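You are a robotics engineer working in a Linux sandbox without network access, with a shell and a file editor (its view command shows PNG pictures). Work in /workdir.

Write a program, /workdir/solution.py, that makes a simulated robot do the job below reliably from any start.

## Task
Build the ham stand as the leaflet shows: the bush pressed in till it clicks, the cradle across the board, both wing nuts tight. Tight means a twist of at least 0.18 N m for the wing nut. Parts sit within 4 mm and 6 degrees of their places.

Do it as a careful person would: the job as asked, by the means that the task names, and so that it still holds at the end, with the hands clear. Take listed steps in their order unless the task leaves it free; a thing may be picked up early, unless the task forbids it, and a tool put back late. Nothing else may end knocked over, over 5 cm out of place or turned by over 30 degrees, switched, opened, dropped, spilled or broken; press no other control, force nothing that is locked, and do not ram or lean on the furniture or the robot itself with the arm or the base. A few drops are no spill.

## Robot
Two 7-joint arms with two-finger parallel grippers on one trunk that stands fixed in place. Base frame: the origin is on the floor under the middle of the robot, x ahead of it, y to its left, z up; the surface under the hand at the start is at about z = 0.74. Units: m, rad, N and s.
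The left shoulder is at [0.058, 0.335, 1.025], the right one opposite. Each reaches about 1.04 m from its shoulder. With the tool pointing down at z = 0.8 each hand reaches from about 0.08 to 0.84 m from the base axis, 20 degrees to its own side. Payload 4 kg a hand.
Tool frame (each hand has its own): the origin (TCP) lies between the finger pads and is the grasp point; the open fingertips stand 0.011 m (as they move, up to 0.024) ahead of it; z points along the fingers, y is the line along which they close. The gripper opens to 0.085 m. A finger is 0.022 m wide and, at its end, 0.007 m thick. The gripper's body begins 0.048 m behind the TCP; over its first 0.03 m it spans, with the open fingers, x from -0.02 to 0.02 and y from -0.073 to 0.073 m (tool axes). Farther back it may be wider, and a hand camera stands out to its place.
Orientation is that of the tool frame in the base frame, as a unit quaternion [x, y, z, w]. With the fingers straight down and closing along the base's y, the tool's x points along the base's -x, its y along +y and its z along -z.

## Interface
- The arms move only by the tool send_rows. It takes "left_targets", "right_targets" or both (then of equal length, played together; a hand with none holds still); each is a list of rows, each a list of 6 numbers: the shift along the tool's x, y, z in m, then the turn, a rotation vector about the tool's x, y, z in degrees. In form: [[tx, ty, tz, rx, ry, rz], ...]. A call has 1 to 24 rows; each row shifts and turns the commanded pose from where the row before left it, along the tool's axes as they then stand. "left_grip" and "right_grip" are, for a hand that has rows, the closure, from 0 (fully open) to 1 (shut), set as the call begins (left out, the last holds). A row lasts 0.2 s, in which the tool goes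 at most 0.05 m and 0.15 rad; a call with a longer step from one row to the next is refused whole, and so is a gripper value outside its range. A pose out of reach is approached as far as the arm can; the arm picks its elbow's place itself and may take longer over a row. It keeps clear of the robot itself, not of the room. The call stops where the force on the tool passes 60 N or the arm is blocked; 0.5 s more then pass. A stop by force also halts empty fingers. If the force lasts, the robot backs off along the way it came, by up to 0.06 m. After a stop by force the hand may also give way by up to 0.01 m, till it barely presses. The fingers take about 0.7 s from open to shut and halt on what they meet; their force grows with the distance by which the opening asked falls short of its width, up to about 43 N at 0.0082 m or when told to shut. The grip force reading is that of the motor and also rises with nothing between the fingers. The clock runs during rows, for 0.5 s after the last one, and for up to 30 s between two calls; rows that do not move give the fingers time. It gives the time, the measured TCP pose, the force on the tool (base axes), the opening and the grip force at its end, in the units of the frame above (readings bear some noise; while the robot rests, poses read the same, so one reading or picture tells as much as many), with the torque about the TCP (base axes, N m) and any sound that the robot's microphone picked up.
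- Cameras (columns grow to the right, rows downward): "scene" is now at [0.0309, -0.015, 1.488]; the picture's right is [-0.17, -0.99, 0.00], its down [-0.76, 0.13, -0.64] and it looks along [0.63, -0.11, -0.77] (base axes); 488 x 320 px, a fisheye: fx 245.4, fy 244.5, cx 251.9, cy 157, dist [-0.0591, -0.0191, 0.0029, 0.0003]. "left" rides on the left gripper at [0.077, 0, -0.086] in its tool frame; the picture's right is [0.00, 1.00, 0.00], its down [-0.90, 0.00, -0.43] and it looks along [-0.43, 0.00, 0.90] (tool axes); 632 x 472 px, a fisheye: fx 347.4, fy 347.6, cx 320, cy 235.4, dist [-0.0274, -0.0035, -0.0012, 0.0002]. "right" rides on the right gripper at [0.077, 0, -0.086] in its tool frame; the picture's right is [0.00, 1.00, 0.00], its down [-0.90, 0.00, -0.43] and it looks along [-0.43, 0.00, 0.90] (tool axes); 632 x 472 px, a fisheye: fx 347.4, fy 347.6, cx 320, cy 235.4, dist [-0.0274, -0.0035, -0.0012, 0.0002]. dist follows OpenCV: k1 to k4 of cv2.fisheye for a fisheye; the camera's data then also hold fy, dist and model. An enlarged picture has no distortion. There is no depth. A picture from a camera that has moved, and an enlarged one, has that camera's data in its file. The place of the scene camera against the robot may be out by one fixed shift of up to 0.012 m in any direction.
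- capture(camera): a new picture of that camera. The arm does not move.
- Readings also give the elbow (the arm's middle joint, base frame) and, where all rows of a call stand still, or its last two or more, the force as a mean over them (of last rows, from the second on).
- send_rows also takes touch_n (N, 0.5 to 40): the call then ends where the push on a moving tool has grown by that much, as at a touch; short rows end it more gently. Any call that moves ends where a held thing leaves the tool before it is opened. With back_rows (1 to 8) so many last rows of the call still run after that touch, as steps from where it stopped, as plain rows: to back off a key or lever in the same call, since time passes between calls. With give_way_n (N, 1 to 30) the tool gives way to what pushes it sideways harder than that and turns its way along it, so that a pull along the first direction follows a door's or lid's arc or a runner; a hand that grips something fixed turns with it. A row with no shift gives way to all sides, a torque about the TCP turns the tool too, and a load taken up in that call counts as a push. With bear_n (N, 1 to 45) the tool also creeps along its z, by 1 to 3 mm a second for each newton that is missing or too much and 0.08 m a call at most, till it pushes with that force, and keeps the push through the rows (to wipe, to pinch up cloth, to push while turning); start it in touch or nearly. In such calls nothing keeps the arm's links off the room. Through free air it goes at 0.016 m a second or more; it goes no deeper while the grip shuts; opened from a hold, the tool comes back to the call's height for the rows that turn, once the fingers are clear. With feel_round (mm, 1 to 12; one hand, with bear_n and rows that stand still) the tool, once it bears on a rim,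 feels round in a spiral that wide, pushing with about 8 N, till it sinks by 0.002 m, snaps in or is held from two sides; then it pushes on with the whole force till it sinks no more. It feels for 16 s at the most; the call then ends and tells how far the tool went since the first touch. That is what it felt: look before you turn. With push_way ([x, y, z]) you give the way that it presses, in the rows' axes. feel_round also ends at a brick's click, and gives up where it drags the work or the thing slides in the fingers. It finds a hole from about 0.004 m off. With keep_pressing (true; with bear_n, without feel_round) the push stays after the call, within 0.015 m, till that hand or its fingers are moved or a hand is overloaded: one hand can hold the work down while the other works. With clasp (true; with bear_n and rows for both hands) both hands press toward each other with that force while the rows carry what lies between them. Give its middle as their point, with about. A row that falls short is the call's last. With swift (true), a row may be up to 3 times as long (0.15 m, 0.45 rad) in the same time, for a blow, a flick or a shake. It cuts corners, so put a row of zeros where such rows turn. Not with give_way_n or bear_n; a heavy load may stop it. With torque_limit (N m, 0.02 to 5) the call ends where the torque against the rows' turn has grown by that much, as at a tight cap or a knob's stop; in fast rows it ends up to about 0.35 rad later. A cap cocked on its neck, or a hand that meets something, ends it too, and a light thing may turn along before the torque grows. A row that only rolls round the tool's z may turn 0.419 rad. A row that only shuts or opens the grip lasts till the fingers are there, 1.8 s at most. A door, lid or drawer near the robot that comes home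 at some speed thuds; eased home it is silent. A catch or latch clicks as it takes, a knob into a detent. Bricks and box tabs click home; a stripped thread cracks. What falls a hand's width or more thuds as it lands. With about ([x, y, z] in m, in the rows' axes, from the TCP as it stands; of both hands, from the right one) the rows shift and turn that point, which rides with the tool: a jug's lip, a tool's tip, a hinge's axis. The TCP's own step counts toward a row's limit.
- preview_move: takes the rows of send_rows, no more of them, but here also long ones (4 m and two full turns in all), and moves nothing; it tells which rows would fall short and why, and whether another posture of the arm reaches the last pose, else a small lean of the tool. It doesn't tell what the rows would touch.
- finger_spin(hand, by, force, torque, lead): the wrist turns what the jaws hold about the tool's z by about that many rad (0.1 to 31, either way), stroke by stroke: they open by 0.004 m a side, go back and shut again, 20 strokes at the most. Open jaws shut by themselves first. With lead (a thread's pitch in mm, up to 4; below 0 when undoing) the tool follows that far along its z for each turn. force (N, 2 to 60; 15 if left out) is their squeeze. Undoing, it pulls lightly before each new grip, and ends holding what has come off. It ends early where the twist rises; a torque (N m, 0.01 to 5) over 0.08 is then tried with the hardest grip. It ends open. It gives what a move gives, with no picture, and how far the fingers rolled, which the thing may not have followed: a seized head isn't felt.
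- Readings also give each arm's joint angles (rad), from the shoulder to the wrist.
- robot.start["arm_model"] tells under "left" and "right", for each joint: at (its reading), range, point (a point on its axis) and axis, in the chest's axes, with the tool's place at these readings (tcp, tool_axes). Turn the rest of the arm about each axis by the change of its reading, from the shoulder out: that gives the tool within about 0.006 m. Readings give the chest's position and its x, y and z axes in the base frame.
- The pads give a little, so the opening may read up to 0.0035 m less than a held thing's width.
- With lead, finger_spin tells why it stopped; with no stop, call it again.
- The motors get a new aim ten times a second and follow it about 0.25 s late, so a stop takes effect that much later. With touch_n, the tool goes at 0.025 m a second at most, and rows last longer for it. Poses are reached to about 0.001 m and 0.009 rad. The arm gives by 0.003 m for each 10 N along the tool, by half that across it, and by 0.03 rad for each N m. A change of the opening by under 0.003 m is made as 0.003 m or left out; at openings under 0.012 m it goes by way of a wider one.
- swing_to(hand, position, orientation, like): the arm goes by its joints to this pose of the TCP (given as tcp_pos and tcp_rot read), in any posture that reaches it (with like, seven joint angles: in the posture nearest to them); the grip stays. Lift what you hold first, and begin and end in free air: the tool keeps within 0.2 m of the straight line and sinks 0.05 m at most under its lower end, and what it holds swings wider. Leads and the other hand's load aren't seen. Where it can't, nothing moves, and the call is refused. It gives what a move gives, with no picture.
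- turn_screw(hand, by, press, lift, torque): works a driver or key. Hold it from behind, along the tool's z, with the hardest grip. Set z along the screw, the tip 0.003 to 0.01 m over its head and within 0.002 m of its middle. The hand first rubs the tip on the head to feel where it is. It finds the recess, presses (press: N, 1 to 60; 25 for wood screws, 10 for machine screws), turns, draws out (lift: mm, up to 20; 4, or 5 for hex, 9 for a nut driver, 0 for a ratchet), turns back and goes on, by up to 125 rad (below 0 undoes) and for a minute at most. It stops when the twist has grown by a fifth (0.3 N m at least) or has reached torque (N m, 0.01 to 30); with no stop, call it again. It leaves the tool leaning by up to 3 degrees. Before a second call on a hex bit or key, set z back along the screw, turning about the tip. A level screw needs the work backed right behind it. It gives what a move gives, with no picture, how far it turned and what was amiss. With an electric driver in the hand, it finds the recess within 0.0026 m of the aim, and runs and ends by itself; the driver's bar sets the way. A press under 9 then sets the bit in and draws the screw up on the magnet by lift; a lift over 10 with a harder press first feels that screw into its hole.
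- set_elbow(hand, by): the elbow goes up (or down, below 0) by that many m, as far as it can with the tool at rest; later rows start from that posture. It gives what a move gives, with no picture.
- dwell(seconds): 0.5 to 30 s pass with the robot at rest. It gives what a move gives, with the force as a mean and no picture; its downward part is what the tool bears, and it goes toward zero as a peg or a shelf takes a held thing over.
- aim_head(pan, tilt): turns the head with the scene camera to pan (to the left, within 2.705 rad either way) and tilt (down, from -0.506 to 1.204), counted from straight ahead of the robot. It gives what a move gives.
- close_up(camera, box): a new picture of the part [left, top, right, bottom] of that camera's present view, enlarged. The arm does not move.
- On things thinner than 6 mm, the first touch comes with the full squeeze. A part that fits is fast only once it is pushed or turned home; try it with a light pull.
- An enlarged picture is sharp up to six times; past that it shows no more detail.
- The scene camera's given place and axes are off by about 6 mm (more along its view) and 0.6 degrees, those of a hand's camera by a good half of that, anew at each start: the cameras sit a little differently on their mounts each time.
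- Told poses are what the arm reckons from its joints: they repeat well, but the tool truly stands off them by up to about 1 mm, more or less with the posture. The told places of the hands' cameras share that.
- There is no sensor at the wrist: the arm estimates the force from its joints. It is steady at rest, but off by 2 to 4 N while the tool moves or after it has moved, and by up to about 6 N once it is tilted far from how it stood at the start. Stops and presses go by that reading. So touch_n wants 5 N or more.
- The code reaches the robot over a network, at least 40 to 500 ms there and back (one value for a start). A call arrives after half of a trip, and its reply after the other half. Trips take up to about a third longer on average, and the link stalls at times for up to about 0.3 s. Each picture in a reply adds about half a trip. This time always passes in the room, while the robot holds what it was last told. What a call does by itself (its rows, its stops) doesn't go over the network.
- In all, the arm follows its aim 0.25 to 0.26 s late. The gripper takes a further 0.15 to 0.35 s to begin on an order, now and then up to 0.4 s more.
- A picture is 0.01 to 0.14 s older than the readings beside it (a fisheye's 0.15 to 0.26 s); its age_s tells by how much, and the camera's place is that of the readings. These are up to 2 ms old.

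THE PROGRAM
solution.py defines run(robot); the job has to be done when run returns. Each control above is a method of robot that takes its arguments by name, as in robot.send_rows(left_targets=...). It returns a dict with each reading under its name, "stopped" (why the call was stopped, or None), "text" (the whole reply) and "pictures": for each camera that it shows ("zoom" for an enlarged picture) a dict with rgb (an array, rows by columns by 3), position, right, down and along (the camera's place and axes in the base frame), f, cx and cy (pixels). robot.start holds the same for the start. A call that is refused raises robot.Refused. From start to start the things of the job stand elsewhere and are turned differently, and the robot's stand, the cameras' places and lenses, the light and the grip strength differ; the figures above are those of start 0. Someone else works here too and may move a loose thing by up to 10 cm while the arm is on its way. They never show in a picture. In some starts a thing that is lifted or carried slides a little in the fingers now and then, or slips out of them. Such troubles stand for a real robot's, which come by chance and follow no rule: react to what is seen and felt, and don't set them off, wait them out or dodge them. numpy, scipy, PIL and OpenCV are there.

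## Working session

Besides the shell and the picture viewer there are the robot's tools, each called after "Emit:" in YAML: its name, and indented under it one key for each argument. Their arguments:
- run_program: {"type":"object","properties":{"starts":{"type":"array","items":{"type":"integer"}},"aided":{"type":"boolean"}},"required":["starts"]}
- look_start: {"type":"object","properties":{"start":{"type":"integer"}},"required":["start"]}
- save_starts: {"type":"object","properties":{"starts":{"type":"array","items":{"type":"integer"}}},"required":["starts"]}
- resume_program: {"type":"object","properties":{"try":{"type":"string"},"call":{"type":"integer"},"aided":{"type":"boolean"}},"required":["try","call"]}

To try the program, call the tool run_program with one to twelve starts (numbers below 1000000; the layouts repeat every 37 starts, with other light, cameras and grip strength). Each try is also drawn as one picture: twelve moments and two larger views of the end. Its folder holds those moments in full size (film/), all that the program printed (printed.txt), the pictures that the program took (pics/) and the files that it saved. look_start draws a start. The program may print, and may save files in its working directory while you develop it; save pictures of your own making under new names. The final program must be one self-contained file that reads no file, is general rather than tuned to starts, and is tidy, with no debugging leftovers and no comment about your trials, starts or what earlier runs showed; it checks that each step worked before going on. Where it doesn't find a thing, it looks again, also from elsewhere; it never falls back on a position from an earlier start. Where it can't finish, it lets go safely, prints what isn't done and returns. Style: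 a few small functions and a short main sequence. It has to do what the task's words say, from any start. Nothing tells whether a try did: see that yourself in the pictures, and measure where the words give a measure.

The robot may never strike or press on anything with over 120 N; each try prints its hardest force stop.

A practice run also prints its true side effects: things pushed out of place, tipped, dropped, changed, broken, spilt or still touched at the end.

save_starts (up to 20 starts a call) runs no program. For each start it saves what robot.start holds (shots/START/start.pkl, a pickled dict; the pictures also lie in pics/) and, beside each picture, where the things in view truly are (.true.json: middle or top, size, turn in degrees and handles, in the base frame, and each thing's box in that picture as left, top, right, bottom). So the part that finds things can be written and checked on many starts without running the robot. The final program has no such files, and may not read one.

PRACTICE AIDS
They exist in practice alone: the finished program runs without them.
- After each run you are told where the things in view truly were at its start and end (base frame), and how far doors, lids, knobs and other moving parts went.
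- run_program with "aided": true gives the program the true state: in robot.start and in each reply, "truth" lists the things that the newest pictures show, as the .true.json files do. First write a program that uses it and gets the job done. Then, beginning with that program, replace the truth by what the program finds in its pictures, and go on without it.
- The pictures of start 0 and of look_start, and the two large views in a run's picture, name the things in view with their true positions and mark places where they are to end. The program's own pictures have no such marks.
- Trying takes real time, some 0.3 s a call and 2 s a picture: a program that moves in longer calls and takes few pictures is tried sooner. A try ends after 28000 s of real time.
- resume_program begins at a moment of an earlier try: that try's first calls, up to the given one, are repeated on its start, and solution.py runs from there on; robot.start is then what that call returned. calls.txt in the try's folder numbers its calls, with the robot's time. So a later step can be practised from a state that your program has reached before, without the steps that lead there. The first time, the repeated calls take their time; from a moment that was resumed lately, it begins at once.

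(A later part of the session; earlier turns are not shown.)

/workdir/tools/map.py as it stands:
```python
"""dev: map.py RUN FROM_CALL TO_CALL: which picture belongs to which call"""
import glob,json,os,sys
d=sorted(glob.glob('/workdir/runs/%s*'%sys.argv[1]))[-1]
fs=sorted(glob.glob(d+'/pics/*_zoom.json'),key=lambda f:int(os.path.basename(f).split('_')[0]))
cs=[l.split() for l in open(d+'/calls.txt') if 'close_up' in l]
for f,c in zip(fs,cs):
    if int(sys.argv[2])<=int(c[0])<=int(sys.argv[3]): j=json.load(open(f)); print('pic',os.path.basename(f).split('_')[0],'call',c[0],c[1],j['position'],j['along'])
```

```bash
cd /workdir; cat src/e_hand.py
```

```text
# ---------------------------------------------------------------- the things on the table

TABLE, TRAY_FLOOR = 0.74, 0.744


class Thing:
    """A thing of some kind at a pose; a part also has a seat on the board and the parts that bear it there."""

    def __init__(self, kind, seat=None, bearers=(), pose=None):
        self.kind, self.seat, self.bearers, self.pose = kind, seat, bearers, pose
        self.seated, self.fast, self.shunned = False, kind not in (BUSH, NUT), []

    @property
    def done(self):
        return self.seated and self.fast

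    @property
    def points(self):
        return carry(self.pose, self.kind.solid.points)

    @property
    def middle(self):
        return carry(self.pose, self.kind.solid.middle)

    @property
    def shapes(self):
        return [] if self.pose is None else [(self.kind.solid, self.pose)]


class Relief:
    """The height of whatever stands on the table, to the millimetre; a low layer leaves out what only hangs over it."""

    CORNER, SHAPE, LOW = np.array([0.1, -0.9]), (1200, 1800, 2), TABLE + 0.097

    def __init__(self, things):
        shapes = [shape for thing in things for shape in thing.shapes]
        self.blockers = [(solid, T) for solid, T in shapes if solid is not TRAY.solid]
        self.maps = {0: np.full(self.SHAPE, TABLE, np.float32)}
        for points in (carry(T, solid.skin) for solid, T in shapes):
            for layer in (1, 0)[:1 + (points[:, 2].min() < self.LOW + 3 * MM)]:
                np.maximum.at(self.maps[0][..., layer], self.cells(points), points[:, 2].astype(np.float32))

    def cells(self, points):
        return tuple(np.clip((points[..., i] - self.CORNER[i]) / MM, 0, self.SHAPE[i] - 1).astype(np.int32) for i in (0, 1))

    def height(self, points, margin=1):
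        """The greatest height within a margin (mm) of each point."""
        if margin not in self.maps:
            self.maps[margin] = cv2.dilate(self.maps[0], np.ones((2 * margin + 1,) * 2, np.uint8))
        return self.maps[margin][(*self.cells(points), (points[..., 2] > self.LOW).astype(np.int32))]

    def room(self, poses, points, margin):
        """For each pose, how far the points that it carries stay above everything within the margin."""
        points = carry(poses.astype(np.float32), points.astype(np.float32))
        return (points[..., 2] - self.height(points, margin)).min(-1)


class Trouble(Exception):
    """A step did not go as it should, and some things may not be where they are thought to be."""

    def __init__(self, what, *doubts):
        super().__init__(what)
        self.doubts = doubts


# ---------------------------------------------------------------- hands

CAMERA = shift(0.077, 0, -0.086) @ turn("y", -25.56) @ turn("z", 90)
DOWN = turn("y", 180)
EMPTY, SLIDE = 0.6 * MM, 0.15
DICE = np.random.default_rng(0)
PLAIN_EXITS = list(product((0, 0.05), (0, 0.03, 0.07, 0.12, 0.18, 0.25), [0]))
ALL_EXITS = list(product((0, 0.02, 0.04, 0.09), (0, 0.05, 0.11, 0.19), (0, -0.08, 0.08)))
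Station = namedtuple("Station", "pose angles toll")


def backed(T, distance):
    return T @ shift(z=-distance)


def straight(A, B):
    """Some poses on the straight way from one to another."""
    return np.array([between(A, B, part) for part in np.linspace(0, 1, int(norm(spot(B) - spot(A)) / (10 * MM)) + 9)])


class Hand:
    """One arm with its gripper and camera. It keeps its measured pose and what it holds."""

    def __init__(self, robot, name):
        self.robot, self.name, start = robot, name, robot.start
        chest = shift(*start["chest position"])
        chest[:3, :3] = np.array(start["chest axes"]).T
        self.arm, self.lens, self.mount = Arm(start["arm_model"][name], chest), start["pictures"][name], CAMERA
        self.side = np.sign(self.arm.shoulder[1])
        self.home = shift(*self.arm.shoulder + [0.36, 0.1 * self.side, 0.06]) @ turn("z", 180) @ DOWN
        self.load, self.in_hand, self.origin, self.heard, self.refusals = None, None, None, "", []
        self.stand, self.drift, self.cramped = self.home, np.eye(4), False
        self.note(start)

    @property
    def fingers(self):
        return fingers(round(self.width / MM))

    @property
    def shapes(self):
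        return [(self.fingers, self.pose), (BODY, self.pose)]

    @property
    def here(self):
        return Station(self.pose, self.angles, 0)

    def note(self, reply):
        """Takes in the readings."""
        rot, place, self.angles, self.width, self.force = (np.array(reply[f"{self.name}_{key}"]) for key in (
            "tcp_rot", "tcp_pos", "joint angles", "width", "wrist_force"))
        self.pose, self.reply = twist(np.r_[place, Rotation.from_quat(rot).as_rotvec()]), reply
        self.heard += "".join(line for line in reply["text"].splitlines() if line.startswith("heard"))
        self.parted = "left the tool" in str(reply.get("stopped"))
        if self.load:
            self.load.pose = self.pose @ self.in_hand
            if self.width < EMPTY or self.parted:
                raise Trouble(f"the {self.load.kind.name} slipped", self.load)

    def hold(self, pose):
        """Notes where the load is."""
        self.in_hand, self.load.pose = inv(self.pose) @ pose, pose

    def reached(self, T):
        return not self.reply["stopped"] and norm(spot(T) - spot(self.pose)) < 15 * MM

    def targets(self, rows):
        return {self.name + "_targets": np.c_[np.array(rows)[:, :3], np.degrees(np.array(rows)[:, 3:])].tolist()}

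    def send(self, rows, **options):
        self.note(self.robot.send_rows(**self.targets(rows), **options))

    def glide(self, *poses, pace=30 * MM, wary=False, **options):
        """Goes straight from pose to pose, by so much a row, if wary only where in reach; gives whether it got there."""
        path = [self.pose]
        for A, B in zip((self.pose, *poses), poses):
            count = int(max(norm(spot(B) - spot(A)) / pace, swivel(A, B) / 7)) + 1
            path += [between(A, B, (step + 1) / count) for step in range(count)]
        for first in range(0, len(path) - 1, 24):
            leg = path[first:first + 25]
            rows = [untwist(inv(a) @ b) for a, b in zip(leg, leg[1:])]
            if wary and "fall short" in self.robot.preview_move(**self.targets(rows))["text"]:
                trace("declined", first, len(path))
                return False
            self.send(rows, **options)
            if not self.reached(leg[-1]):
                self.cramped = "out of reach" in self.reply["text"]
                return False
        return True

    def go(self, *poses, **options):
        if not (self.glide(*poses, **options) or self.parted and self.glide(*poses, **options)):
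            raise Trouble(f"the {self.name} arm was held up")

    def roll(self, degrees, pace, **options):
        count = int(abs(degrees) / pace) + 1
        self.send([np.radians([0, 0, 0, 0, 0, degrees / count])] * count, **options)

    def open(self, opening):
        """Sets the opening, in millimetres."""
        if abs(self.width / MM - opening) > 1.5 or not opening:
            self.send([np.zeros(6)], **{self.name + "_grip": float(max(0, 1 - opening / 85.3))})

    def settle(self):
        self.note(self.robot.dwell(seconds=0.5))

    def burden(self, slides=(0, SLIDE)):
        """Points on the load, in the tool frame, as it is after slides by some parts of its height."""
        solid = self.load.kind.solid
        return np.vstack([carry(self.in_hand @ shift(z=-slide * solid.high[2]), solid.points[::3]) for slide in slides])

    def hull(self, *slides):
        """Points on the hand and its load, in the tool frame."""
        return np.vstack([self.fingers.points, BODY_SKIN, self.burden(*slides) if self.load else np.zeros((0, 3))])

    def is_free(self, path, relief, least):
        """Whether a path is no tighter than its ends, of which the last has some room."""
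        hulls = [(self.hull([0]), 0), (self.hull([0]), 3), (BODY_SKIN, 9)] + [(self.hull(), 3)] * bool(self.load)
        rooms = [relief.room(path, hull, margin) for hull, margin in hulls]
        return all(room[-1] > least and room.min() >= min(room[[0, -1]].min(), 5 * MM) - 1e-4 for room in rooms)

    def can_glide(self, A, B, relief, near, least=-np.inf):
        """Whether the straight way is free, and in reach in about the posture that the arm has."""
        path = straight(A, B)
        angles, cost = self.arm.posture(thinned(path[:0:-1], 8), near)
        return np.isfinite(cost) and np.abs(angles - near).max() < 1.5 and self.is_free(path, relief, least)

    def arc(self, first, last, count):
        """The tool's poses while the joints turn evenly from one station to another."""
        part = np.linspace(0, 1, count)[:, None]
        path = self.arm.tool_pose(first.angles + part * (last.angles - first.angles))
        ends = [np.r_[spot(T) - spot(P), untwist(T @ inv(P))[3:]] for T, P in ((first.pose, path[0]), (last.pose, path[-1]))]
        return np.array([nudged(T, mend) for T, mend in zip(path, (1 - part) * ends[0] + part * ends[1])])

    def can_swing(self, first, last, relief):
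        path = self.arc(first, last, 30)
        stray = norm(spot(path) - np.linspace(spot(first.pose), spot(last.pose), 30), axis=1).max()
        sinks = path[[0, -1], 2, 3].min() - path[:, 2, 3].min()
        return stray < 0.19 and sinks < 0.045 and self.room_along(path, relief) > 20 * MM

    def room_along(self, path, relief):
        return relief.room(path, self.hull()[::2], 20).min()

    def withdrawn(self, T, height):
        """The pose raised, and drawn towards the shoulder as far as the arm's length asks."""
        way = spot(backed(raised(T, height), self.arm.lengths[2])) - self.arm.shoulder
        excess = norm(way[:2]) - np.sqrt(max(0.71 ** 2 - way[2] ** 2, 0))
        return shift(*-way[:2] / norm(way[:2]) * np.clip(excess, 0, height), height) @ T

    @cached_property
    def stations(self):
        """Easy postures high over the table, to swing by."""
        places = self.arm.shoulder + np.array([[0.3, 0.08, -0.05], [0.32, -0.1, -0.05]]) * [1, self.side, 1]
        trunks = self.arm.postures(np.array([at(place, DOWN) for place in places]))[0][:, 2, :4]
        wrists = [(0, 1.3), (0, 0.6), *product((-1.5, 1.5), (-1, -0.45, 0.45, 1))]
        angles = np.array([np.r_[trunk, wrist, roll] for trunk, wrist, roll in product(trunks, wrists, (-2, 0, 2))])
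        return [Station(T, q, 0) for T, q in zip(self.arm.tool_pose(angles), angles)]

    def exits(self, T, angles, relief, moves, toll=0):
        """Stations with room to swing that are a straight way off a pose: back, up and to the side."""
        poses = [shift(y=aside) @ self.withdrawn(backed(T, back), up) for back, up, aside in moves]
        roomy = relief.room(np.array(poses), self.hull(), 20) > 21 * MM
        return [Station(T, angles, toll)] * int(roomy[0]) + [
            Station(P, self.arm.posture([P], angles)[0], toll + 0.8 + 7 * norm(spot(P) - spot(T)))
            for P, free in zip(poses[1:], roomy[1:]) if free and self.can_glide(T, P, relief, angles)]

    def route(self, starts, goals, relief):
        """The quickest chain of swings from a start to a goal, as its stations; empty where there is none."""
        def time(a, b):
            return 2 + 3 * np.abs(a.angles - b.angles).max() + b.toll

        stations = goals + self.stations + starts
        ahead = [0] * len(goals) + [min(time(a, goal) for goal in goals) for a in stations[len(goals):]]
        heap, done = [(a.toll, a.toll, [i]) for i, a in enumerate(starts, len(stations) - len(starts))], set()
        for _ in range(1500):
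            if not heap:
                break
            _, spent, way = heapq.heappop(heap)
            leg = [stations[i] for i in way[-2:]]
            if way[-1] in done or len(leg) > 1 and (self.refused(*leg) or not self.can_swing(*leg, relief)):
                continue
            if way[-1] < len(goals):
                return [stations[i] for i in way]
            done.add(way[-1])
            for i, b in enumerate(goals + self.stations):
                heapq.heappush(heap, (spent + time(leg[-1], b) + ahead[i], spent + time(leg[-1], b), way + [i]))
        return []

    def refused(self, a, b):
        return any(np.abs(np.r_[a.angles, b.angles] - swing).max() < 0.3 for swing in self.refusals)

    def way_to(self, T, postures, relief):
        """The stations that lead to a pose in one of some postures; empty where there are none."""
        for moves in (PLAIN_EXITS, ALL_EXITS):
            goals = [goal for angles, cost in postures for goal in self.exits(T, angles, relief, moves, 3 * cost)]
            way = goals and self.route(self.exits(self.pose, self.angles, relief, moves), goals, relief)
            if way:
                break
        return way

    def travel(self, T, relief, then=()):
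        """Goes through free air to a pose, in a posture that also suits those that follow; gives whether it could."""
        self.stand, self.drift = T, np.eye(4)
        for _ in range(12):
            if self.cramped:
                self.ease(relief)
            postures = self.arm.choices([T, *then], self.angles)
            alike = postures and np.abs(postures[0][0] - self.angles).max() < 0.7
            if alike and self.can_glide(self.pose, T, relief, self.angles):
                self.approach(T)
                return True
            way = self.way_to(T, postures, relief)
            if way and self.follow(way, relief):
                self.approach(T)
                return True
            if not way and not (postures and self.escape(relief)):
                trace("noway", len(postures))
                break
        return False

    def follow(self, way, relief):
        self.approach(way[0].pose)
        return all(self.cross(station, relief) for station in way[1:])

    def escape(self, relief):
        """Makes for an easy station, by a wriggle where no route leads to one; gives whether that changed anything."""
        if any(np.abs(station.angles - self.angles).max() < 0.3 for station in self.stations):
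            return False
        way = self.route(self.exits(self.pose, self.angles, relief, ALL_EXITS), self.stations, relief)
        trace("escape", self.name, self.angles, len(way))
        if not way:
            return self.wriggle(relief)
        self.follow(way, relief)
        return True

    def wriggle(self, relief):
        """Glides to some pose nearby that is roomier, nearer home and suits the arm better; gives whether it found one."""
        poses = np.array([nudged(self.pose, six) for six in DICE.uniform(-1, 1, (600, 6)) * np.repeat([0.12, 0.6], 3)])
        angles, cost = self.arm.postures(poses)
        cost = (cost + np.abs(angles - self.angles).max(2)).min(1) + 5 * norm(spot(poses) - spot(self.home), axis=1)
        cost -= 20 * np.minimum(relief.room(poses, self.hull(), 20), 0.15)
        trace("wriggle", self.name, self.angles, spot(self.pose), np.sort(cost)[:3])
        return any(self.is_free(straight(self.pose, T), relief, 6 * MM) and self.glide(T, wary=True, touch_n=12)
                   for T in poses[np.argsort(cost)[:100]])

    def ease(self, relief):
        """Frees an arm that has fallen short: swings it to an easier posture, or else wriggles."""
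        poses = [self.withdrawn(self.pose, up) for up in (0, 0.05, 0.1)]
        easy = [Station(T, angles, 0) for T in poses for angles, _ in self.arm.choices([T], self.angles)]
        trace("ease", self.name, self.angles, spot(self.pose), len(easy))
        if not any(self.can_swing(self.here, station, relief) and self.swing(station) for station in easy):
            self.wriggle(relief)
        self.cramped = False

    def approach(self, T):
        """Glides to a pose. A load may have slid, so with one it comes down by feel, and backs off from a touch."""
        start = self.pose
        if self.load and T[2, 3] < start[2, 3] - 3 * MM:
            if not self.glide(T, touch_n=15):
                self.glide(start)
                raise Trouble(f"the {self.load.kind.name} was held up on its way down")
        elif norm(spot(T) - spot(start)) > 3 * MM or swivel(T, start) > 2:
            self.go(T)

    def reach(self, T, relief, then=()):
        if not self.travel(T, relief, then):
            raise Trouble(f"the {self.name} arm finds no free way")

    def park(self, relief):
        """Goes aside with the fingers down, turned as the wrist likes it."""
        poses = np.array([self.home @ turn("z", yaw) for yaw in range(0, 360, 30)])
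        angles, cost = self.arm.postures(poses)
        self.reach(poses[(cost + np.abs(angles - self.angles).max(2)).min(1).argmin()], relief)

    def swing(self, station):
        """Goes to a station by the joints; gives whether the robot took that on."""
        trace("swing", self.name, self.angles, station.angles)
        try:
            self.note(self.robot.swing_to(hand=self.name, position=spot(station.pose).tolist(), like=station.angles.tolist(),
                                          orientation=Rotation.from_matrix(station.pose[:3, :3]).as_quat().tolist()))
        except self.robot.Refused:
            return False
        if self.reply["stopped"]:
            raise Trouble(f"the {self.name} arm was held up")
        return True

    def cross(self, station, relief):
        """Swings to a station or, if that is declined, glides along the same arc; gives whether it got there.

        The arm may stand in another posture than was planned, so the arc is checked once more from where it is.
        """
        start, steps = self.here, int(np.abs(station.angles - self.angles).max() / 0.1) + 2
        if self.room_along(self.arc(start, station, 30), relief) < 15 * MM:
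            trace("recheck", self.name, self.angles, station.angles)
            return False
        if not self.swing(station):
            self.glide(*self.arc(start, station, steps)[1:], wary=True)
            trace("arc", self.angles, six(inv(station.pose) @ self.pose), self.reply["stopped"])
        if self.reached(station.pose) and swivel(self.pose, station.pose) < 5:
            return True
        self.refusals.append(np.r_[start.angles, station.angles])
        return False

    def view(self, points, blockers=(), widest=330):
        """An enlarged picture round some points, in which the fingers and other shapes may be in the way."""
        self.settle()
        picture = close_up(self.robot, self.name, self.lens, carry(inv(self.pose @ self.mount), points), widest)
        self.pose = at(spot(self.pose), camera_pose(picture) @ inv(CAMERA))
        return View(picture, self.drift @ self.pose @ self.mount, [(self.fingers, self.pose), (PALM, self.pose), *blockers])

    def calibrate(self):
        """Finds how the camera sits on the hand from where it sees the finger pads."""
        views, pads = [], []
        for opening in (21, 76):
            self.open(opening)
            self.settle()
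            pads.append(pad_sides(self.width / MM))
            corners = carry(inv(CAMERA), pads[-1].points)
            views.append(View(close_up(self.robot, self.name, self.lens, corners, 330, 30), np.eye(4)))
        T, match, _ = fit(views, pads, inv(CAMERA), freedom(3, 0.3))
        if match > 0.6:
            self.mount = inv(T)
        return match


def camera_pose(picture):
    T = shift(*picture["position"])
    T[:3, :3] = Rotation.from_matrix(np.array([picture[axis] for axis in ("right", "down", "along")]).T).as_matrix()
    return T


def close_up(robot, camera, lens, points, widest, border=12):
    """The camera's enlarged picture round points that are given in its own frame."""
    aside = norm(points[:, :2], axis=1, keepdims=True) + 1e-9
    off_axis = np.arctan2(aside, points[:, 2:])
    pixels = lens["f"] * points[:, :2] / aside * off_axis * (1 + lens["dist"][0] * off_axis ** 2) + [lens["cx"], lens["cy"]]
    size = np.array(lens["rgb"].shape[1::-1])
    low, high = np.clip(pixels.min(0), 0, size), np.clip(pixels.max(0), 0, size)
    side = np.clip((high - low).max() + 2 * border, size[0] / 6, min(widest, size[1]))
    corner = np.clip((low + high - side) / 2, 0, size - side)
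    return robot.close_up(camera=camera, box=np.r_[corner, corner + side].astype(int).tolist())["pictures"]["zoom"]
```

```bash
cd /workdir; cat tools/pics.py | head -40; python3 tools/pics.py 078_start35 496 610 5 380; sed -n 495,530p runs/078_start35/calls.txt | cut -c1-220
```

```text
"""dev: contact sheet of a run's zoom pictures. pics.py RUN FROM TO [cols] [size]"""
import sys,glob,cv2,numpy as np,os
d=sorted(glob.glob('/workdir/runs/%s*'%sys.argv[1]))[-1]; a,b=int(sys.argv[2]),int(sys.argv[3]); cols=int(sys.argv[4]) if len(sys.argv)>4 else 7; S=int(sys.argv[5]) if len(sys.argv)>5 else 220
fs=[f for f in sorted(glob.glob(d+'/pics/*_zoom.png'),key=lambda f:int(os.path.basename(f).split('_')[0])) if a<=int(os.path.basename(f).split('_')[0])<=b]
M=np.zeros((S*((len(fs)+cols-1)//cols),S*cols,3),np.uint8)
for k,f in enumerate(fs):
    i=cv2.resize(cv2.imread(f),(S,S),interpolation=cv2.INTER_AREA); cv2.putText(i,os.path.basename(f).split('_')[0],(3,16),0,0.55,(0,255,255),2)
    M[k//cols*S:k//cols*S+S,k%cols*S:k%cols*S+S]=i
cv2.imwrite('/workdir/view/a.png',M)
495 1118.8 s send_rows
496 1119.9 s dwell
497 1120.0 s close_up
498 1121.1 s send_rows
499 1122.2 s dwell
500 1122.3 s close_up
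501 1125.6 s send_rows
502 1126.8 s send_rows
503 1128.0 s send_rows
504 1130.9 s send_rows
505 1132.9 s swing_to
506 1134.7 s send_rows
507 1135.8 s dwell
508 1135.9 s close_up
509 1141.5 s swing_to
510 1142.8 s send_rows
511 1143.9 s dwell
512 1144.0 s close_up
513 1146.4 s send_rows
514 1147.5 s dwell
515 1147.6 s close_up
516 1151.3 s send_rows
517 1152.5 s send_rows
518 1153.6 s dwell
519 1153.7 s close_up
520 1156.1 s send_rows
521 1157.2 s dwell
522 1157.2 s close_up
523 1159.0 s send_rows
524 1160.1 s dwell
525 1160.2 s close_up
526 1164.8 s swing_to
527 1166.2 s send_rows
528 1169.7 s swing_to
529 1173.9 s send_rows
530 1175.1 s send_rows
```

View /workdir/view/a.png

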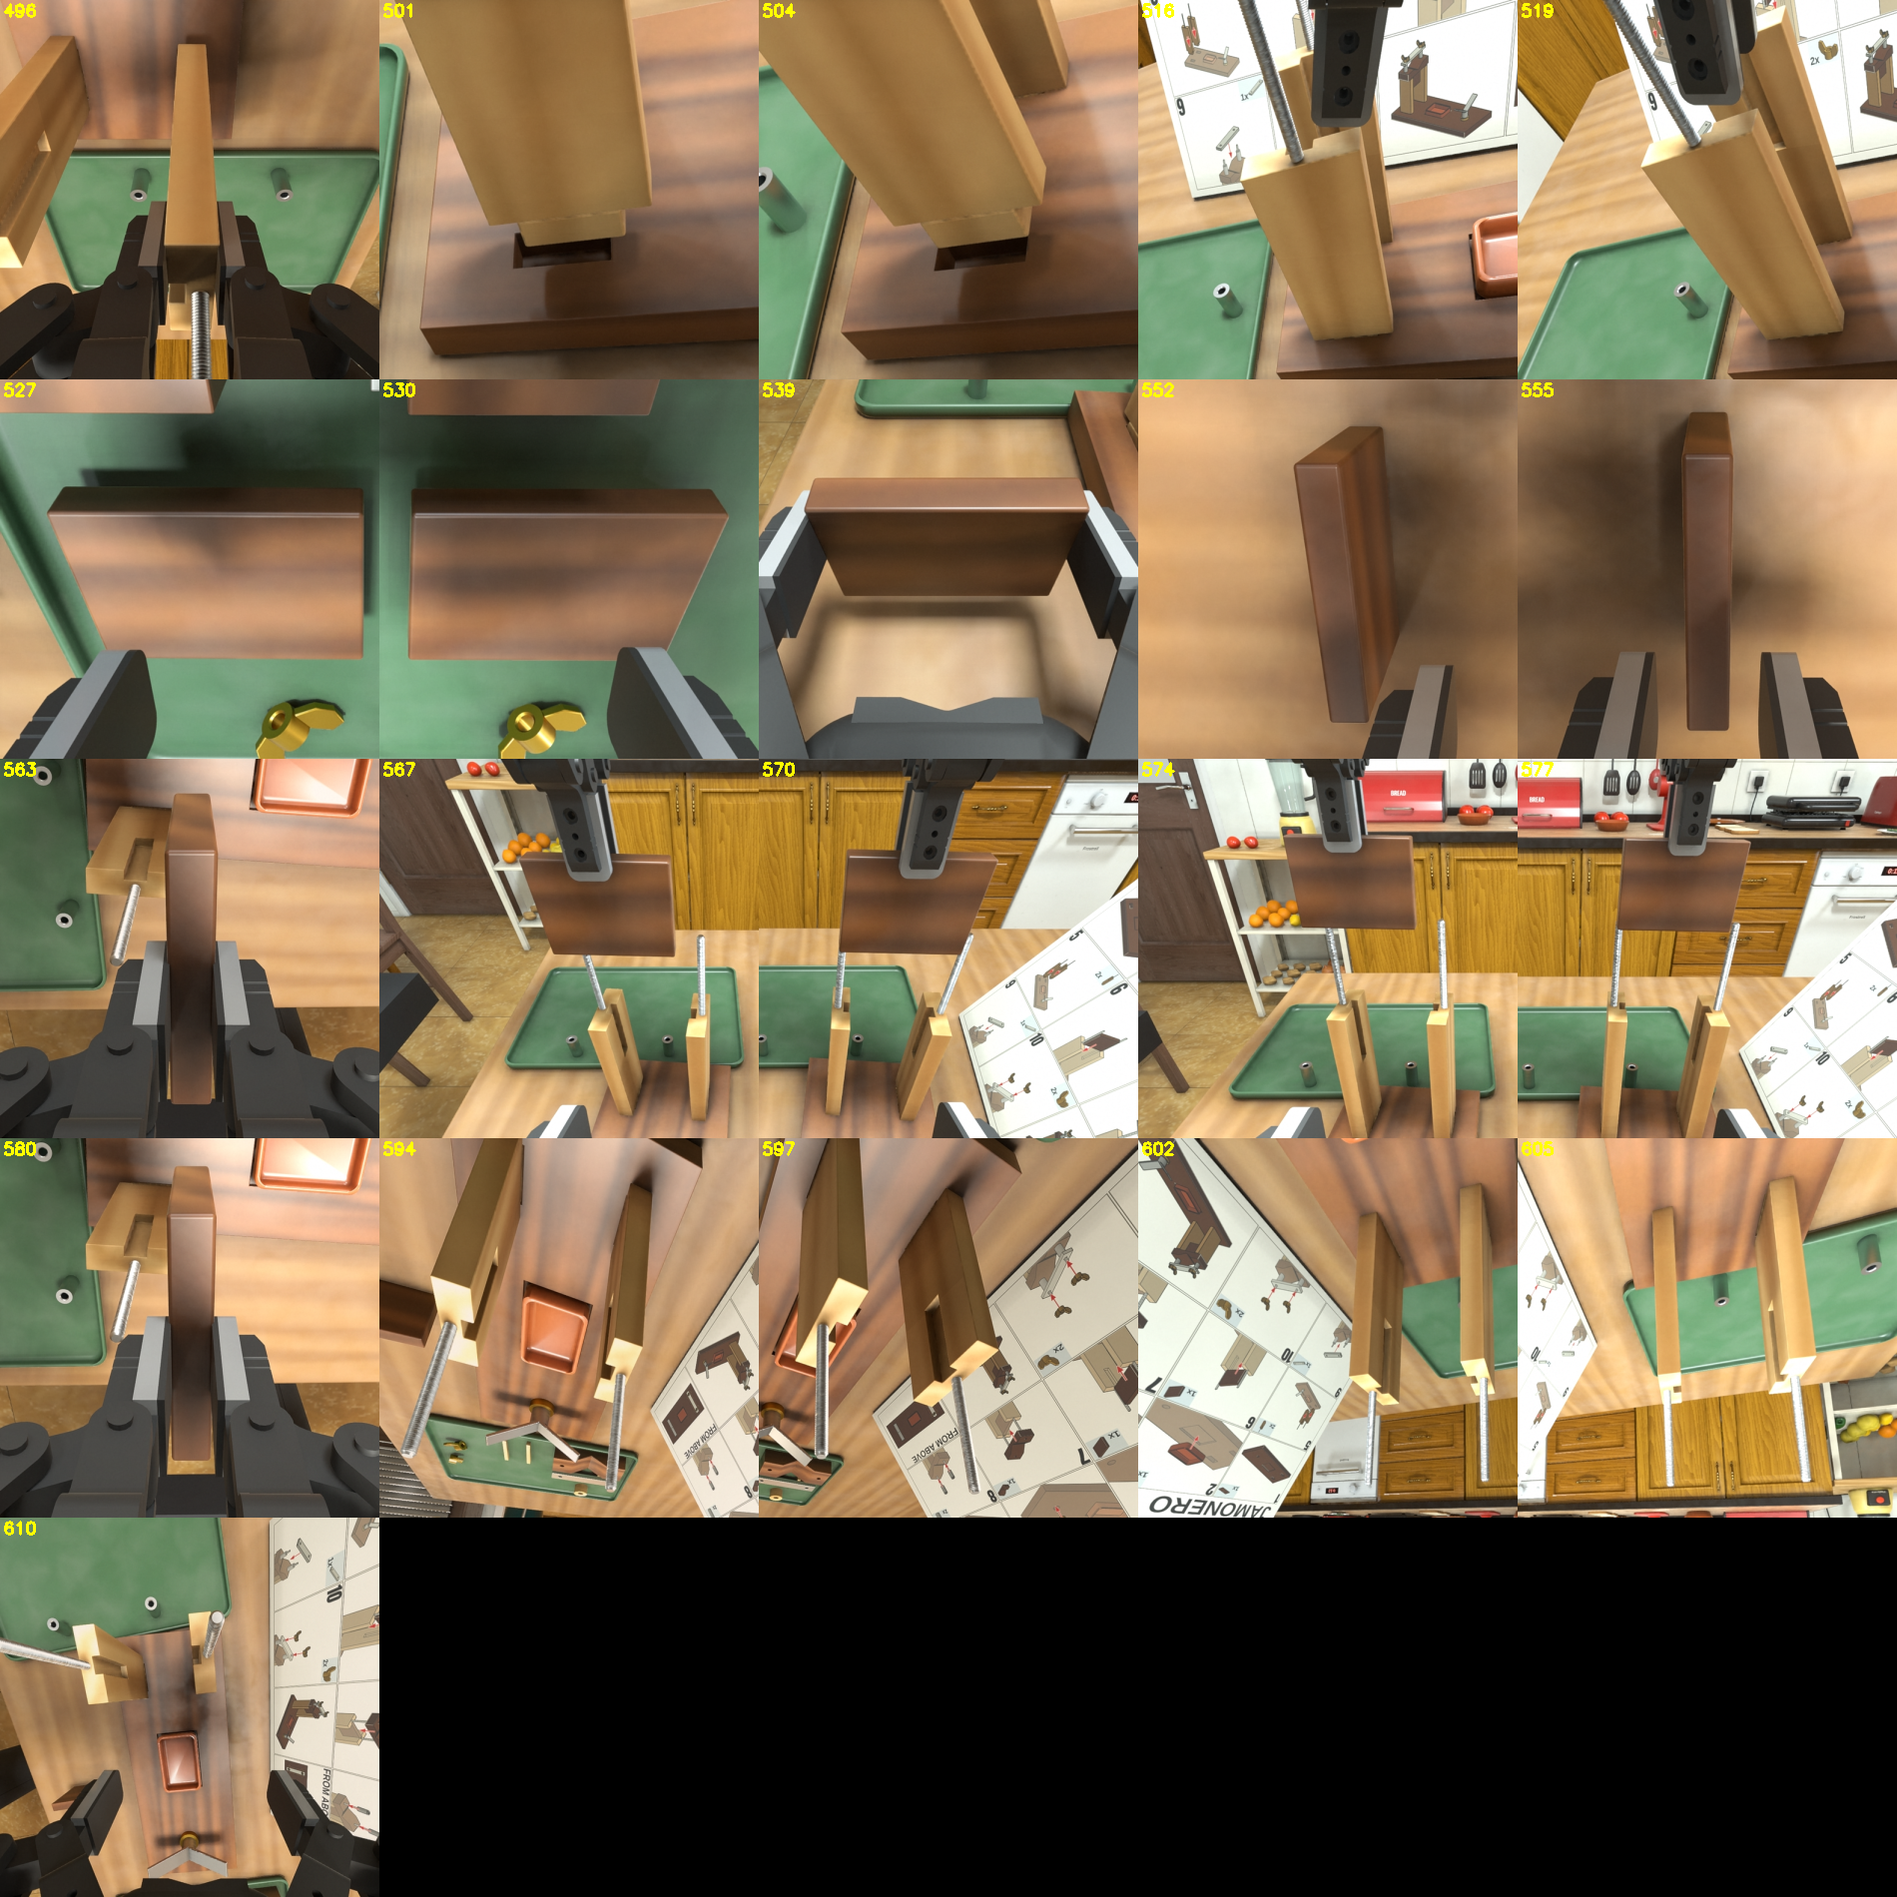

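```bash
cd /workdir; ls runs/078_start35 runs/078_start35/film; ls runs/078_start35/pics | sed -n 1,12p; ls runs/078_start35/pics | wc -l; cat runs/078_start35/pics/563_zoom.json; ls runs/078_start35/pics | grep -E '^(52[0-9]|53[0-9]|54[0-9]|55[0-9])_' | tr '\n' ' '
```

```text
runs/078_start35:
calls.txt
film
film.png
pics
printed.txt
solution.py

runs/078_start35/film:
00_0s.png
01_56s.png
02_148s.png
03_249s.png
04_508s.png
05_815s.png
06_1119s.png
07_1538s.png
08_2115s.png
09_2489s.png
10_2790s.png
11_3205s.png
000_left.json
000_left.png
000_right.json
000_right.png
000_scene.json
000_scene.png
005_zoom.json
005_zoom.png
008_zoom.json
008_zoom.png
013_zoom.json
013_zoom.png
584
{"position": [0.7008, 0.1543, 1.1474], "right": [-0.0089, -0.9999, 0.0061], "down": [-0.9014, 0.0107, 0.4328], "along": [-0.433, -0.0017, -0.9015], "f": 770.9, "cx": 318.7, "cy": 234.9, "age_s": 0.19}527_zoom.json 527_zoom.png 530_zoom.json 530_zoom.png 539_zoom.json 539_zoom.png 552_zoom.json 552_zoom.png 555_zoom.json 555_zoom.png 
```

```bash
cd /workdir; cat src/f_plan.py src/d_arm.py; cat tools/res.sh tools/b.sh; cat exp/r1.py exp/_resume.py
```

```text
# ---------------------------------------------------------------- choosing grips

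STANDOFF, LIFT = 50 * MM, 35 * MM


def clearance(relief, tools, width):
    """What it costs in nearness to other things to open, come in and close at these tool poses (inf: a collision)."""
    points = np.vstack([fingers(opening).points for opening in (width, opening_for(width))])
    points = points[(points[:, 2] > 0) | (np.arange(len(points)) % 3 == 0)]
    cost = np.full(len(tools), np.inf)
    free = np.flatnonzero(relief.room(tools, np.vstack([points, BODY_SKIN])[::11], 1) > -MM)
    for hull, margin, least in ((BODY_SKIN, 9, 7 * MM), (points, 1, -MM)):
        for stage in (tools, backed(tools, STANDOFF), raised(tools, LIFT)):
            free = free[relief.room(stage[free], hull, margin) > least]
    cost[free] = np.clip(1 - relief.room(tools[free], points, 3) / (3.5 * MM), 0, 1.2) * 1.5
    return cost


def tool_costs(hand, tools, widths, relief, rise=LIFT, lean=50):
    """How awkward it is for a hand to take or leave something at each of some tool poses (inf: impossible)."""
    tilt = np.degrees(np.arccos(np.clip(-tools[..., 2, 2], -1, 1)))
    cost = (tilt / lean) ** 2
    wrist = spot(backed(tools, hand.arm.lengths[2]))
    cost[(tilt > 95) | (norm(wrist - hand.arm.shoulder, axis=-1) > 0.75) | (wrist[..., 0] < 0.24)] = np.inf
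    for width in np.unique(widths):
        some = np.isfinite(cost) & (widths == width)
        cost[some] += clearance(relief, tools[some], width)
    some = np.isfinite(cost)
    stages = (tools[some], raised(tools[some], rise), backed(tools[some], STANDOFF))
    cost[some] += np.max([hand.arm.postures(stage)[1] for stage in stages], 0).min(1)
    return cost


def grip_costs(hands, kind, poses, *more):
    """For each hand and grip, how awkward it is with the part at the best of some poses, and that pose."""
    grips, widths, dislike = kind.grips
    costs = np.array([tool_costs(hand, poses[:, None] @ grips, widths, *more) for hand in hands])
    return costs.min(1) + dislike, poses[costs.argmin(1)]


Move = namedtuple("Move", "hand thing grip source goal seats")


def plan(bench, thing, seats=True):
    """The next move of a part on the cheapest way to its seat, directly or by stops on the table; or else to any stop."""
    kind, hands, relief = thing.kind, bench.hands, bench.relief(thing, *bench.hands)
    taking, sources = grip_costs(hands, kind, thing.pose @ kind.twins, relief)
    for hand, tool in thing.shunned:
        tools = sources[hands.index(hand)] @ kind.grips[0]
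        taking[hands.index(hand)] += 4 * np.exp(-norm(tools[:, :3, 1:3] - tool[:3, 1:3], axis=(1, 2)) / 0.4)
    ends = [grip_costs(hands, kind, bench.board.pose @ thing.seat @ kind.seatings, relief, kind.rise, kind.lean)]
    if not seats or (taking + ends[0][0]).min() > 9:
        ends += [grip_costs(hands, kind, stop @ kind.twins, relief) for stop in stops_for(kind, bench.board, relief)]
    putting = np.array([costs for costs, _ in ends])
    left = np.r_[0, np.full(len(ends) - 1, np.inf)]
    for _ in range(3):
        onward = (putting + left[:, None, None]).min(0)
        left[1:] = (putting[1:] + onward).min((1, 2)) + 5
    total = taking + putting + (left if seats else np.r_[np.inf, np.zeros(len(ends) - 1)])[:, None, None]
    end, h, grip = np.unravel_index(total.argmin(), total.shape)
    trace("plan", kind.name, hands[h].name, kind.grips[1][grip], grip, end == 0, total.min(), angle((sources[h, grip] @ kind.grips[0][grip])[:3, 2], -UP), angle((ends[end][1][h, grip] @ kind.grips[0][grip])[:3, 2], -UP))
    if np.isinf(total.min()):
        return None
    return Move(hands[h], thing, grip, sources[h, grip], ends[end][1][h, grip], end == 0)


def next_move(bench, thing):
    """The next move of a part or, where no hand gets at it, one that takes a loose neighbour out of the way."""
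    points = thinned(carry(thing.pose, thing.kind.solid.points), 60)[:, None, :2]
    gaps = {part: norm(points - carry(part.pose, part.kind.solid.points)[:, :2], axis=2).min()
            for part in bench.parts if part.pose is not None and not part.seated and part is not thing}
    for part in [thing] + sorted((part for part in gaps if gaps[part] < 50 * MM), key=gaps.get):
        move = plan(bench, part, seats=part is thing)
        if move:
            return move
    return None


def stops_for(kind, board, relief):
    """Free places in front of the board to put a part down in, in every way that it can lie."""
    sides = np.clip([0.03, -0.04, 0.1], board.pose[1, 3] - 0.13, board.pose[1, 3] + 0.13)
    stops = [shift(board.pose[0, 3] - 0.15, y, TABLE) @ lay for y in sides for lay in np.vstack(kind.lays(30))]
    room = relief.room(np.array(stops), kind.solid.points[::4], 15)
    return [stop for stop, free in zip(stops, room > -0.5 * MM) if free]


def pushing_tools(points, line):
    """Tool poses of many leans in which the shut fingertips, just over the ground, touch some points from behind."""
    tools = np.array([turn("z", bearing) @ turn("x", tilt) @ DOWN @ turn("z", roll) @ shift(z=-fingertip(0))
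                      for tilt, bearing, roll in product((8, 25, 42, 55, 68), range(0, 360, 30), range(0, 360, 30))])
    tips, middle = carry(tools, fingers(0).points), points.mean(0)
    lift = points[:, 2].min() + 2 * MM - tips[..., 2].min(1, keepdims=True)
    front = np.where(tips[..., 2] + lift < points[:, 2].max(), tips @ line, -1).max(1, keepdims=True)
    tools[:, :3, 3] += middle * [1, 1, 0] + lift * UP + (((points - middle) @ line).min() - front) * line
    return np.vstack([shift(*aside * MM * np.cross(line, UP)) @ tools for aside in (0, -8, 8)])


def plan_push(bench, thing):
    """The push that brings a part to where it is easiest to grip: the hand, its first and last pose, and the way."""
    relief, full, points = bench.relief(thing, *bench.hands), bench.relief(*bench.hands), thing.points
    ground, choices = points[:, 2].min(), [(np.inf,)]
    for bearing, length in product(range(0, 360, 30), (10 * MM, 22 * MM, 45 * MM, 80 * MM)):
        line = turn("z", bearing)[:3, 0]
        rooms = relief.room(np.array([shift(*along * line) for along in np.linspace(0, length, 9)]), points, 1)
        if rooms.min() < min(rooms[0], 0) - 5 * MM:
            continue
        way, fall, tools = length * line, max(rooms[-1], 0), pushing_tools(points, line)
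        moved = shift(*way - fall * UP) @ thing.pose
        there = min(grip_costs(bench.hands, thing.kind, moved @ thing.kind.twins, relief)[0].min(), 20)
        there += 40 * sum(np.maximum(relief.height(points + way, margin) - ground, 0).mean() for margin in (20, 50))
        there += 30 * norm(spot(moved) - [0.5, 0, ground]) + 30 * length + 100 * fall + DICE.uniform(0, 3)
        stages = [shift(*along * line) @ tools for along in (-6 * MM, length / 2, length)]
        for hand in bench.hands:
            cost = np.mean([tool_costs(hand, stage, 0, around) for stage, around in zip(stages, (full, relief, relief))], 0)
            choices.append((there + cost.min() / 2, hand, stages[0][cost.argmin()], stages[-1][cost.argmin()], way))
    return min(choices, key=lambda choice: choice[0])[1:]


# ---------------------------------------------------------------- arms

def euler_zyz(R):
    tilt = np.arccos(np.clip(R[..., 2, 2], -1, 1))
    return np.stack([np.arctan2(R[..., 1, 2], R[..., 0, 2]), tilt, np.arctan2(R[..., 2, 1], -R[..., 2, 0])], -1)


def wrapped(radians):
    return (radians + np.pi) % (2 * np.pi) - np.pi


class Arm:
    """The kinematics of one arm: where joint angles put the tool, and which angles suit a tool pose."""

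    SWIVELS = np.radians([-50, -25, 0, 25, 50])

    def __init__(self, model, chest):
        self.rest, self.limits = np.array(model["at"]), np.array(model["range"])
        self.points, self.axes = carry(chest, model["point"]), np.array(model["axis"]) @ chest[:3, :3].T
        self.axes /= norm(self.axes, axis=1)[:, None]
        self.tool = shift(*model["tcp"])
        self.tool[:3, :3] = np.array(model["tool_axes"]).T
        self.tool = chest @ self.tool
        self.shoulder = np.r_[self.points[0, :2], self.points[1, 2]]
        ends = np.array([self.points[1], self.points[3], self.points[5], spot(self.tool)])
        links = np.vstack([UP, np.diff(ends, axis=0)])
        self.lengths = norm(links[1:], axis=1)
        self.signs = np.ones(7)
        self.signs[::2] = np.sign(np.sum(links * self.axes[::2], 1))
        self.roll = turn("z", -heading(self.tool_pose(np.zeros((1, 7)))[0, :3, 0]))[:3, :3]

    def tool_pose(self, angles):
        R, p = np.eye(3), np.zeros(3)
        for point, axis, change in zip(self.points, self.axes, (angles - self.rest).T):
            step = Rotation.from_rotvec(change[:, None] * axis).as_matrix()
            R, p = R @ step, p + np.einsum("...ij,...j->...i", R, point - step @ point)
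        T = np.tile(np.eye(4), (len(angles), 1, 1))
        T[:, :3, :3], T[:, :3, 3] = R, p
        return T @ self.tool

    def postures(self, poses):
        """For tool poses (n): joint angles (n, k, 7) with the elbow up, and how awkward each is (inf: impossible).

        It is awkward for a joint to be near its stop, and for the wrist to be near where the other arm waits.
        """
        upper, fore, hand = self.lengths
        way = poses[:, :3, 3] - hand * poses[:, :3, 2] - self.shoulder
        apart = norm(way[:, :2] - [0.34, -2.25 * self.shoulder[1]], axis=1)[:, None]
        span = norm(way, axis=1)[:, None]
        way = (way / span)[:, None]
        bend = np.arccos(np.clip((span ** 2 - upper ** 2 - fore ** 2) / (2 * upper * fore), -1, 1))
        lift = np.arctan2(fore * np.sin(bend), upper + fore * np.cos(bend))[..., None]
        level = np.cross(UP, way)
        level /= norm(level, axis=-1, keepdims=True)
        hinge = np.cos(self.SWIVELS)[:, None] * level + np.sin(self.SWIVELS)[:, None] * np.cross(way, level)
        frames = []
        for tip in (lift, lift - bend[..., None]):
            z = np.cos(tip) * way + np.sin(tip) * np.cross(way, hinge)
            frames.append(np.stack([np.cross(hinge, z), hinge, z], -1))
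        wrist = euler_zyz(np.swapaxes(frames[1], -1, -2) @ poses[:, None, :3, :3] @ self.roll)
        trunk = np.concatenate([euler_zyz(frames[0]), np.broadcast_to(bend[..., None], wrist[..., :1].shape)], -1)
        flipped = wrist * [1, -1, 1] + [np.pi, 0, np.pi]
        angles = wrapped(np.concatenate([np.concatenate([trunk, w], -1) for w in (wrist, flipped)], 1)) * self.signs
        room = np.minimum(angles - self.limits[:, 0], self.limits[:, 1] - angles)
        tight = np.maximum(0, 1 - room / [0.5, 0.5, 0.5, 0.9, 1.2, 0.45, 0.6])
        cost = (3 * tight ** 2).sum(-1) + 0.4 * np.tile(self.SWIVELS, 2) ** 2
        cost += np.maximum(0, 1 - np.abs(angles[..., 5]) / 0.35) + np.maximum(0, 0.36 - apart) * 20
        return angles, np.where(np.all(room > [0.2, 0.1, 0.2, 0.3, 0.3, 0.1, 0.2], -1) & (apart > 0.25), cost, np.inf)

    def posture(self, poses, near):
        """The joint angles for the first of some poses that are most like given ones, and how awkward they get."""
        angles, cost = self.postures(np.array(poses))
        cost = cost.max(0)
        best = np.argmin(np.minimum(cost, 9) + 5 * np.abs(angles[0] - near).sum(1))
        return angles[0, best], cost[best]

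    def choices(self, poses, near):
        """For each way round of the wrist that suits all of some poses: angles for the first and their awkwardness."""
        angles, cost = self.postures(np.array(poses))
        cost = cost.max(0)
        order = cost + 0.2 * np.abs(angles[0] - near).sum(1)
        bests = [half[order[half].argmin()] for half in np.arange(len(cost)).reshape(2, -1)]
        return [(angles[0, k], cost[k]) for k in sorted(bests, key=order.__getitem__) if np.isfinite(cost[k])]
#!/bin/bash
# res.sh RUN CALL [harness]: build solution.py resuming from a state (no args: from the start)
cd /workdir
if [ -n "$1" ] && [ "$1" != "-" ]; then d=$(ls -d /workdir/runs/$1* | tail -1); echo "RESUME='$d/state_$2.pkl'" > exp/_resume.py; else echo "RESUME=None" > exp/_resume.py; fi
tools/b.sh ${3:-exp/r1.py} exp/_resume.py
#!/bin/bash
# b.sh extra...: sources + dev harness + extra
cd /workdir; cat src/[a-y]_*.py exp/dev.py "$@" > solution.py; python3 -m py_compile solution.py
RESUME = None
_advance = advance
def advance(bench, part):
    save_state(bench, part.kind.name); return _advance(bench, part)
def run(robot):
    global print
    robot = Proxy(robot); print = lambda *a, **k: _print(*a, **k) if k else None
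    try:
        if RESUME: bench = load_state(robot, RESUME); bench.stocked = True
        else:
            bench = Bench(robot); bench.first = robot.start
        if 'hook' in globals(): hook(bench)
        build(bench)
        log('DONE', [p.kind.name for p in bench.undone])
    except Exception:
        log(traceback.format_exc())
_print = print
RESUME=None
```

```bash
cd /workdir; python3 - <<'E'
import cv2,numpy as np
fs=['03_249s','04_508s','05_815s','06_1119s','07_1538s','08_2115s']
ims=[cv2.imread(f'runs/078_start35/film/{f}.png') for f in fs]
print(ims[0].shape)
ims=[cv2.resize(i,(900,int(900*i.shape[0]/i.shape[1]))) for i in ims]
cv2.imwrite('view/b.png',np.vstack([np.hstack(ims[i:i+2]) for i in (0,2,4)]))
E
python3 tools/pics.py 078_start35 240 400 7 270; python3 tools/map.py 078_start35 200 400
```

```text
(400, 640, 3)
pic 236 call 202 352.2 [0.7026, -0.1054, 0.929] [-0.4308, 0.0008, -0.9025]
pic 240 call 206 359.6 [0.6991, 0.1776, 0.9216] [0.0053, -0.9912, -0.1328]
pic 243 call 209 362.6 [0.5499, 0.1767, 0.9209] [-0.0011, -0.9915, -0.1302]
pic 253 call 218 374.0 [0.5479, 0.1775, 0.92] [-0.0, -0.9926, -0.1215]
pic 256 call 221 377.0 [0.7011, 0.1768, 0.9214] [0.0009, -0.9915, -0.1297]
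pic 263 call 227 391.2 [0.6257, 0.3777, 0.913] [-0.4315, 0.0018, -0.9021]
pic 266 call 230 393.6 [0.625, 0.4544, 0.9133] [-0.4314, 0.0021, -0.9022]
pic 275 call 238 413.5 [0.6194, 0.2101, 0.8973] [-0.317, 0.8694, -0.3788]
pic 278 call 241 416.2 [0.7238, 0.253, 0.897] [-0.3156, 0.8688, -0.3815]
pic 281 call 244 429.6 [0.5633, 0.4149, 1.0699] [-0.0044, 0.2172, -0.9761]
pic 284 call 246 448.6 [0.5633, 0.4149, 1.07] [-0.0043, 0.2173, -0.9761]
pic 287 call 249 453.9 [0.4811, 0.4145, 1.0801] [0.0018, 0.2169, -0.9762]
pic 299 call 260 506.3 [0.6276, 0.2056, 0.8975] [-0.317, 0.8694, -0.3791]
pic 303 call 263 509.1 [0.7095, 0.2545, 0.9223] [-0.3169, 0.8693, -0.3792]
pic 306 call 266 522.0 [0.5717, 0.4106, 1.0701] [-0.0417, 0.2145, -0.9758]
pic 309 call 268 541.0 [0.5717, 0.4106, 1.0701] [-0.0418, 0.2145, -0.9758]
pic 312 call 271 546.1 [0.4901, 0.3963, 1.0796] [-0.0345, 0.2143, -0.9761]
pic 324 call 282 588.4 [0.6207, 0.6754, 0.919] [0.3219, -0.8865, -0.3324]
pic 327 call 285 591.5 [0.4785, 0.6238, 0.9194] [0.322, -0.8865, -0.3322]
pic 330 call 288 602.0 [0.5899, 0.4095, 1.0701] [-0.2139, -0.0389, -0.9761]
pic 333 call 290 621.7 [0.5899, 0.4095, 1.0701] [-0.2139, -0.0389, -0.9761]
pic 336 call 293 626.9 [0.6037, 0.3301, 1.0798] [-0.2136, -0.0388, -0.9761]
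pic 338 call 295 634.0 [0.6037, 0.3301, 1.0798] [-0.2137, -0.0387, -0.9761]
pic 341 call 298 640.9 [0.5756, 0.4897, 1.0808] [-0.2126, -0.0399, -0.9764]
pic 343 call 300 649.7 [0.5756, 0.4897, 1.0808] [-0.2127, -0.0399, -0.9763]
pic 347 call 303 655.9 [0.6037, 0.3291, 1.0793] [-0.2137, -0.0301, -0.9764]
pic 350 call 306 666.6 [0.6448, 0.4197, 1.0701] [-0.2157, -0.0394, -0.9757]
pic 352 call 308 686.6 [0.6448, 0.4197, 1.07] [-0.2158, -0.0394, -0.9756]
pic 356 call 311 691.8 [0.6584, 0.3412, 1.0801] [-0.2144, -0.0397, -0.976]
pic 358 call 313 698.7 [0.6584, 0.3412, 1.08] [-0.2145, -0.0397, -0.9759]
pic 361 call 316 704.9 [0.6313, 0.4991, 1.0804] [-0.2146, -0.0356, -0.976]
pic 363 call 318 712.0 [0.6313, 0.4991, 1.0803] [-0.2147, -0.0357, -0.976]
pic 366 call 321 718.2 [0.6581, 0.3412, 1.0802] [-0.2146, -0.0355, -0.976]
pic 370 call 324 733.0 [0.4747, 0.4197, 1.0703] [0.0002, -0.216, -0.9764]
pic 372 call 326 752.5 [0.4747, 0.4197, 1.0703] [0.0003, -0.216, -0.9764]
pic 375 call 329 757.9 [0.5645, 0.4204, 1.0803] [0.0007, -0.2158, -0.9764]
pic 386 call 339 787.8 [0.6946, 0.2133, 0.9647] [-0.0031, 0.5379, -0.843]
pic 389 call 342 790.9 [0.5573, 0.2078, 0.9653] [-0.0035, 0.538, -0.843]
pic 402 call 354 830.1 [0.5768, 0.1905, 0.8521] [-0.0083, 0.9832, -0.1827]
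pic 405 call 357 832.7 [0.6649, 0.1736, 0.8799] [0.0017, 0.983, -0.1835]
pic 411 call 363 856.1 [0.65, 0.3702, 0.9142] [-0.4297, -0.0268, -0.9026]
pic 415 call 366 858.5 [0.6464, 0.4471, 0.9145] [-0.4296, -0.0266, -0.9026]
pic 428 call 378 889.7 [0.569, 0.155, 0.9658] [0.9011, 0.0035, -0.4337]
pic 432 call 382 897.4 [0.5913, -0.0998, 0.9657] [0.006, 0.9429, -0.333]
pic 435 call 385 900.5 [0.7415, -0.0996, 0.967] [0.0034, 0.942, -0.3357]
pic 448 call 397 918.0 [0.7315, -0.0994, 0.9659] [-0.0051, 0.942, -0.3357]
pic 451 call 400 921.0 [0.6018, -0.1001, 0.9652] [0.0018, 0.9441, -0.3296]
```

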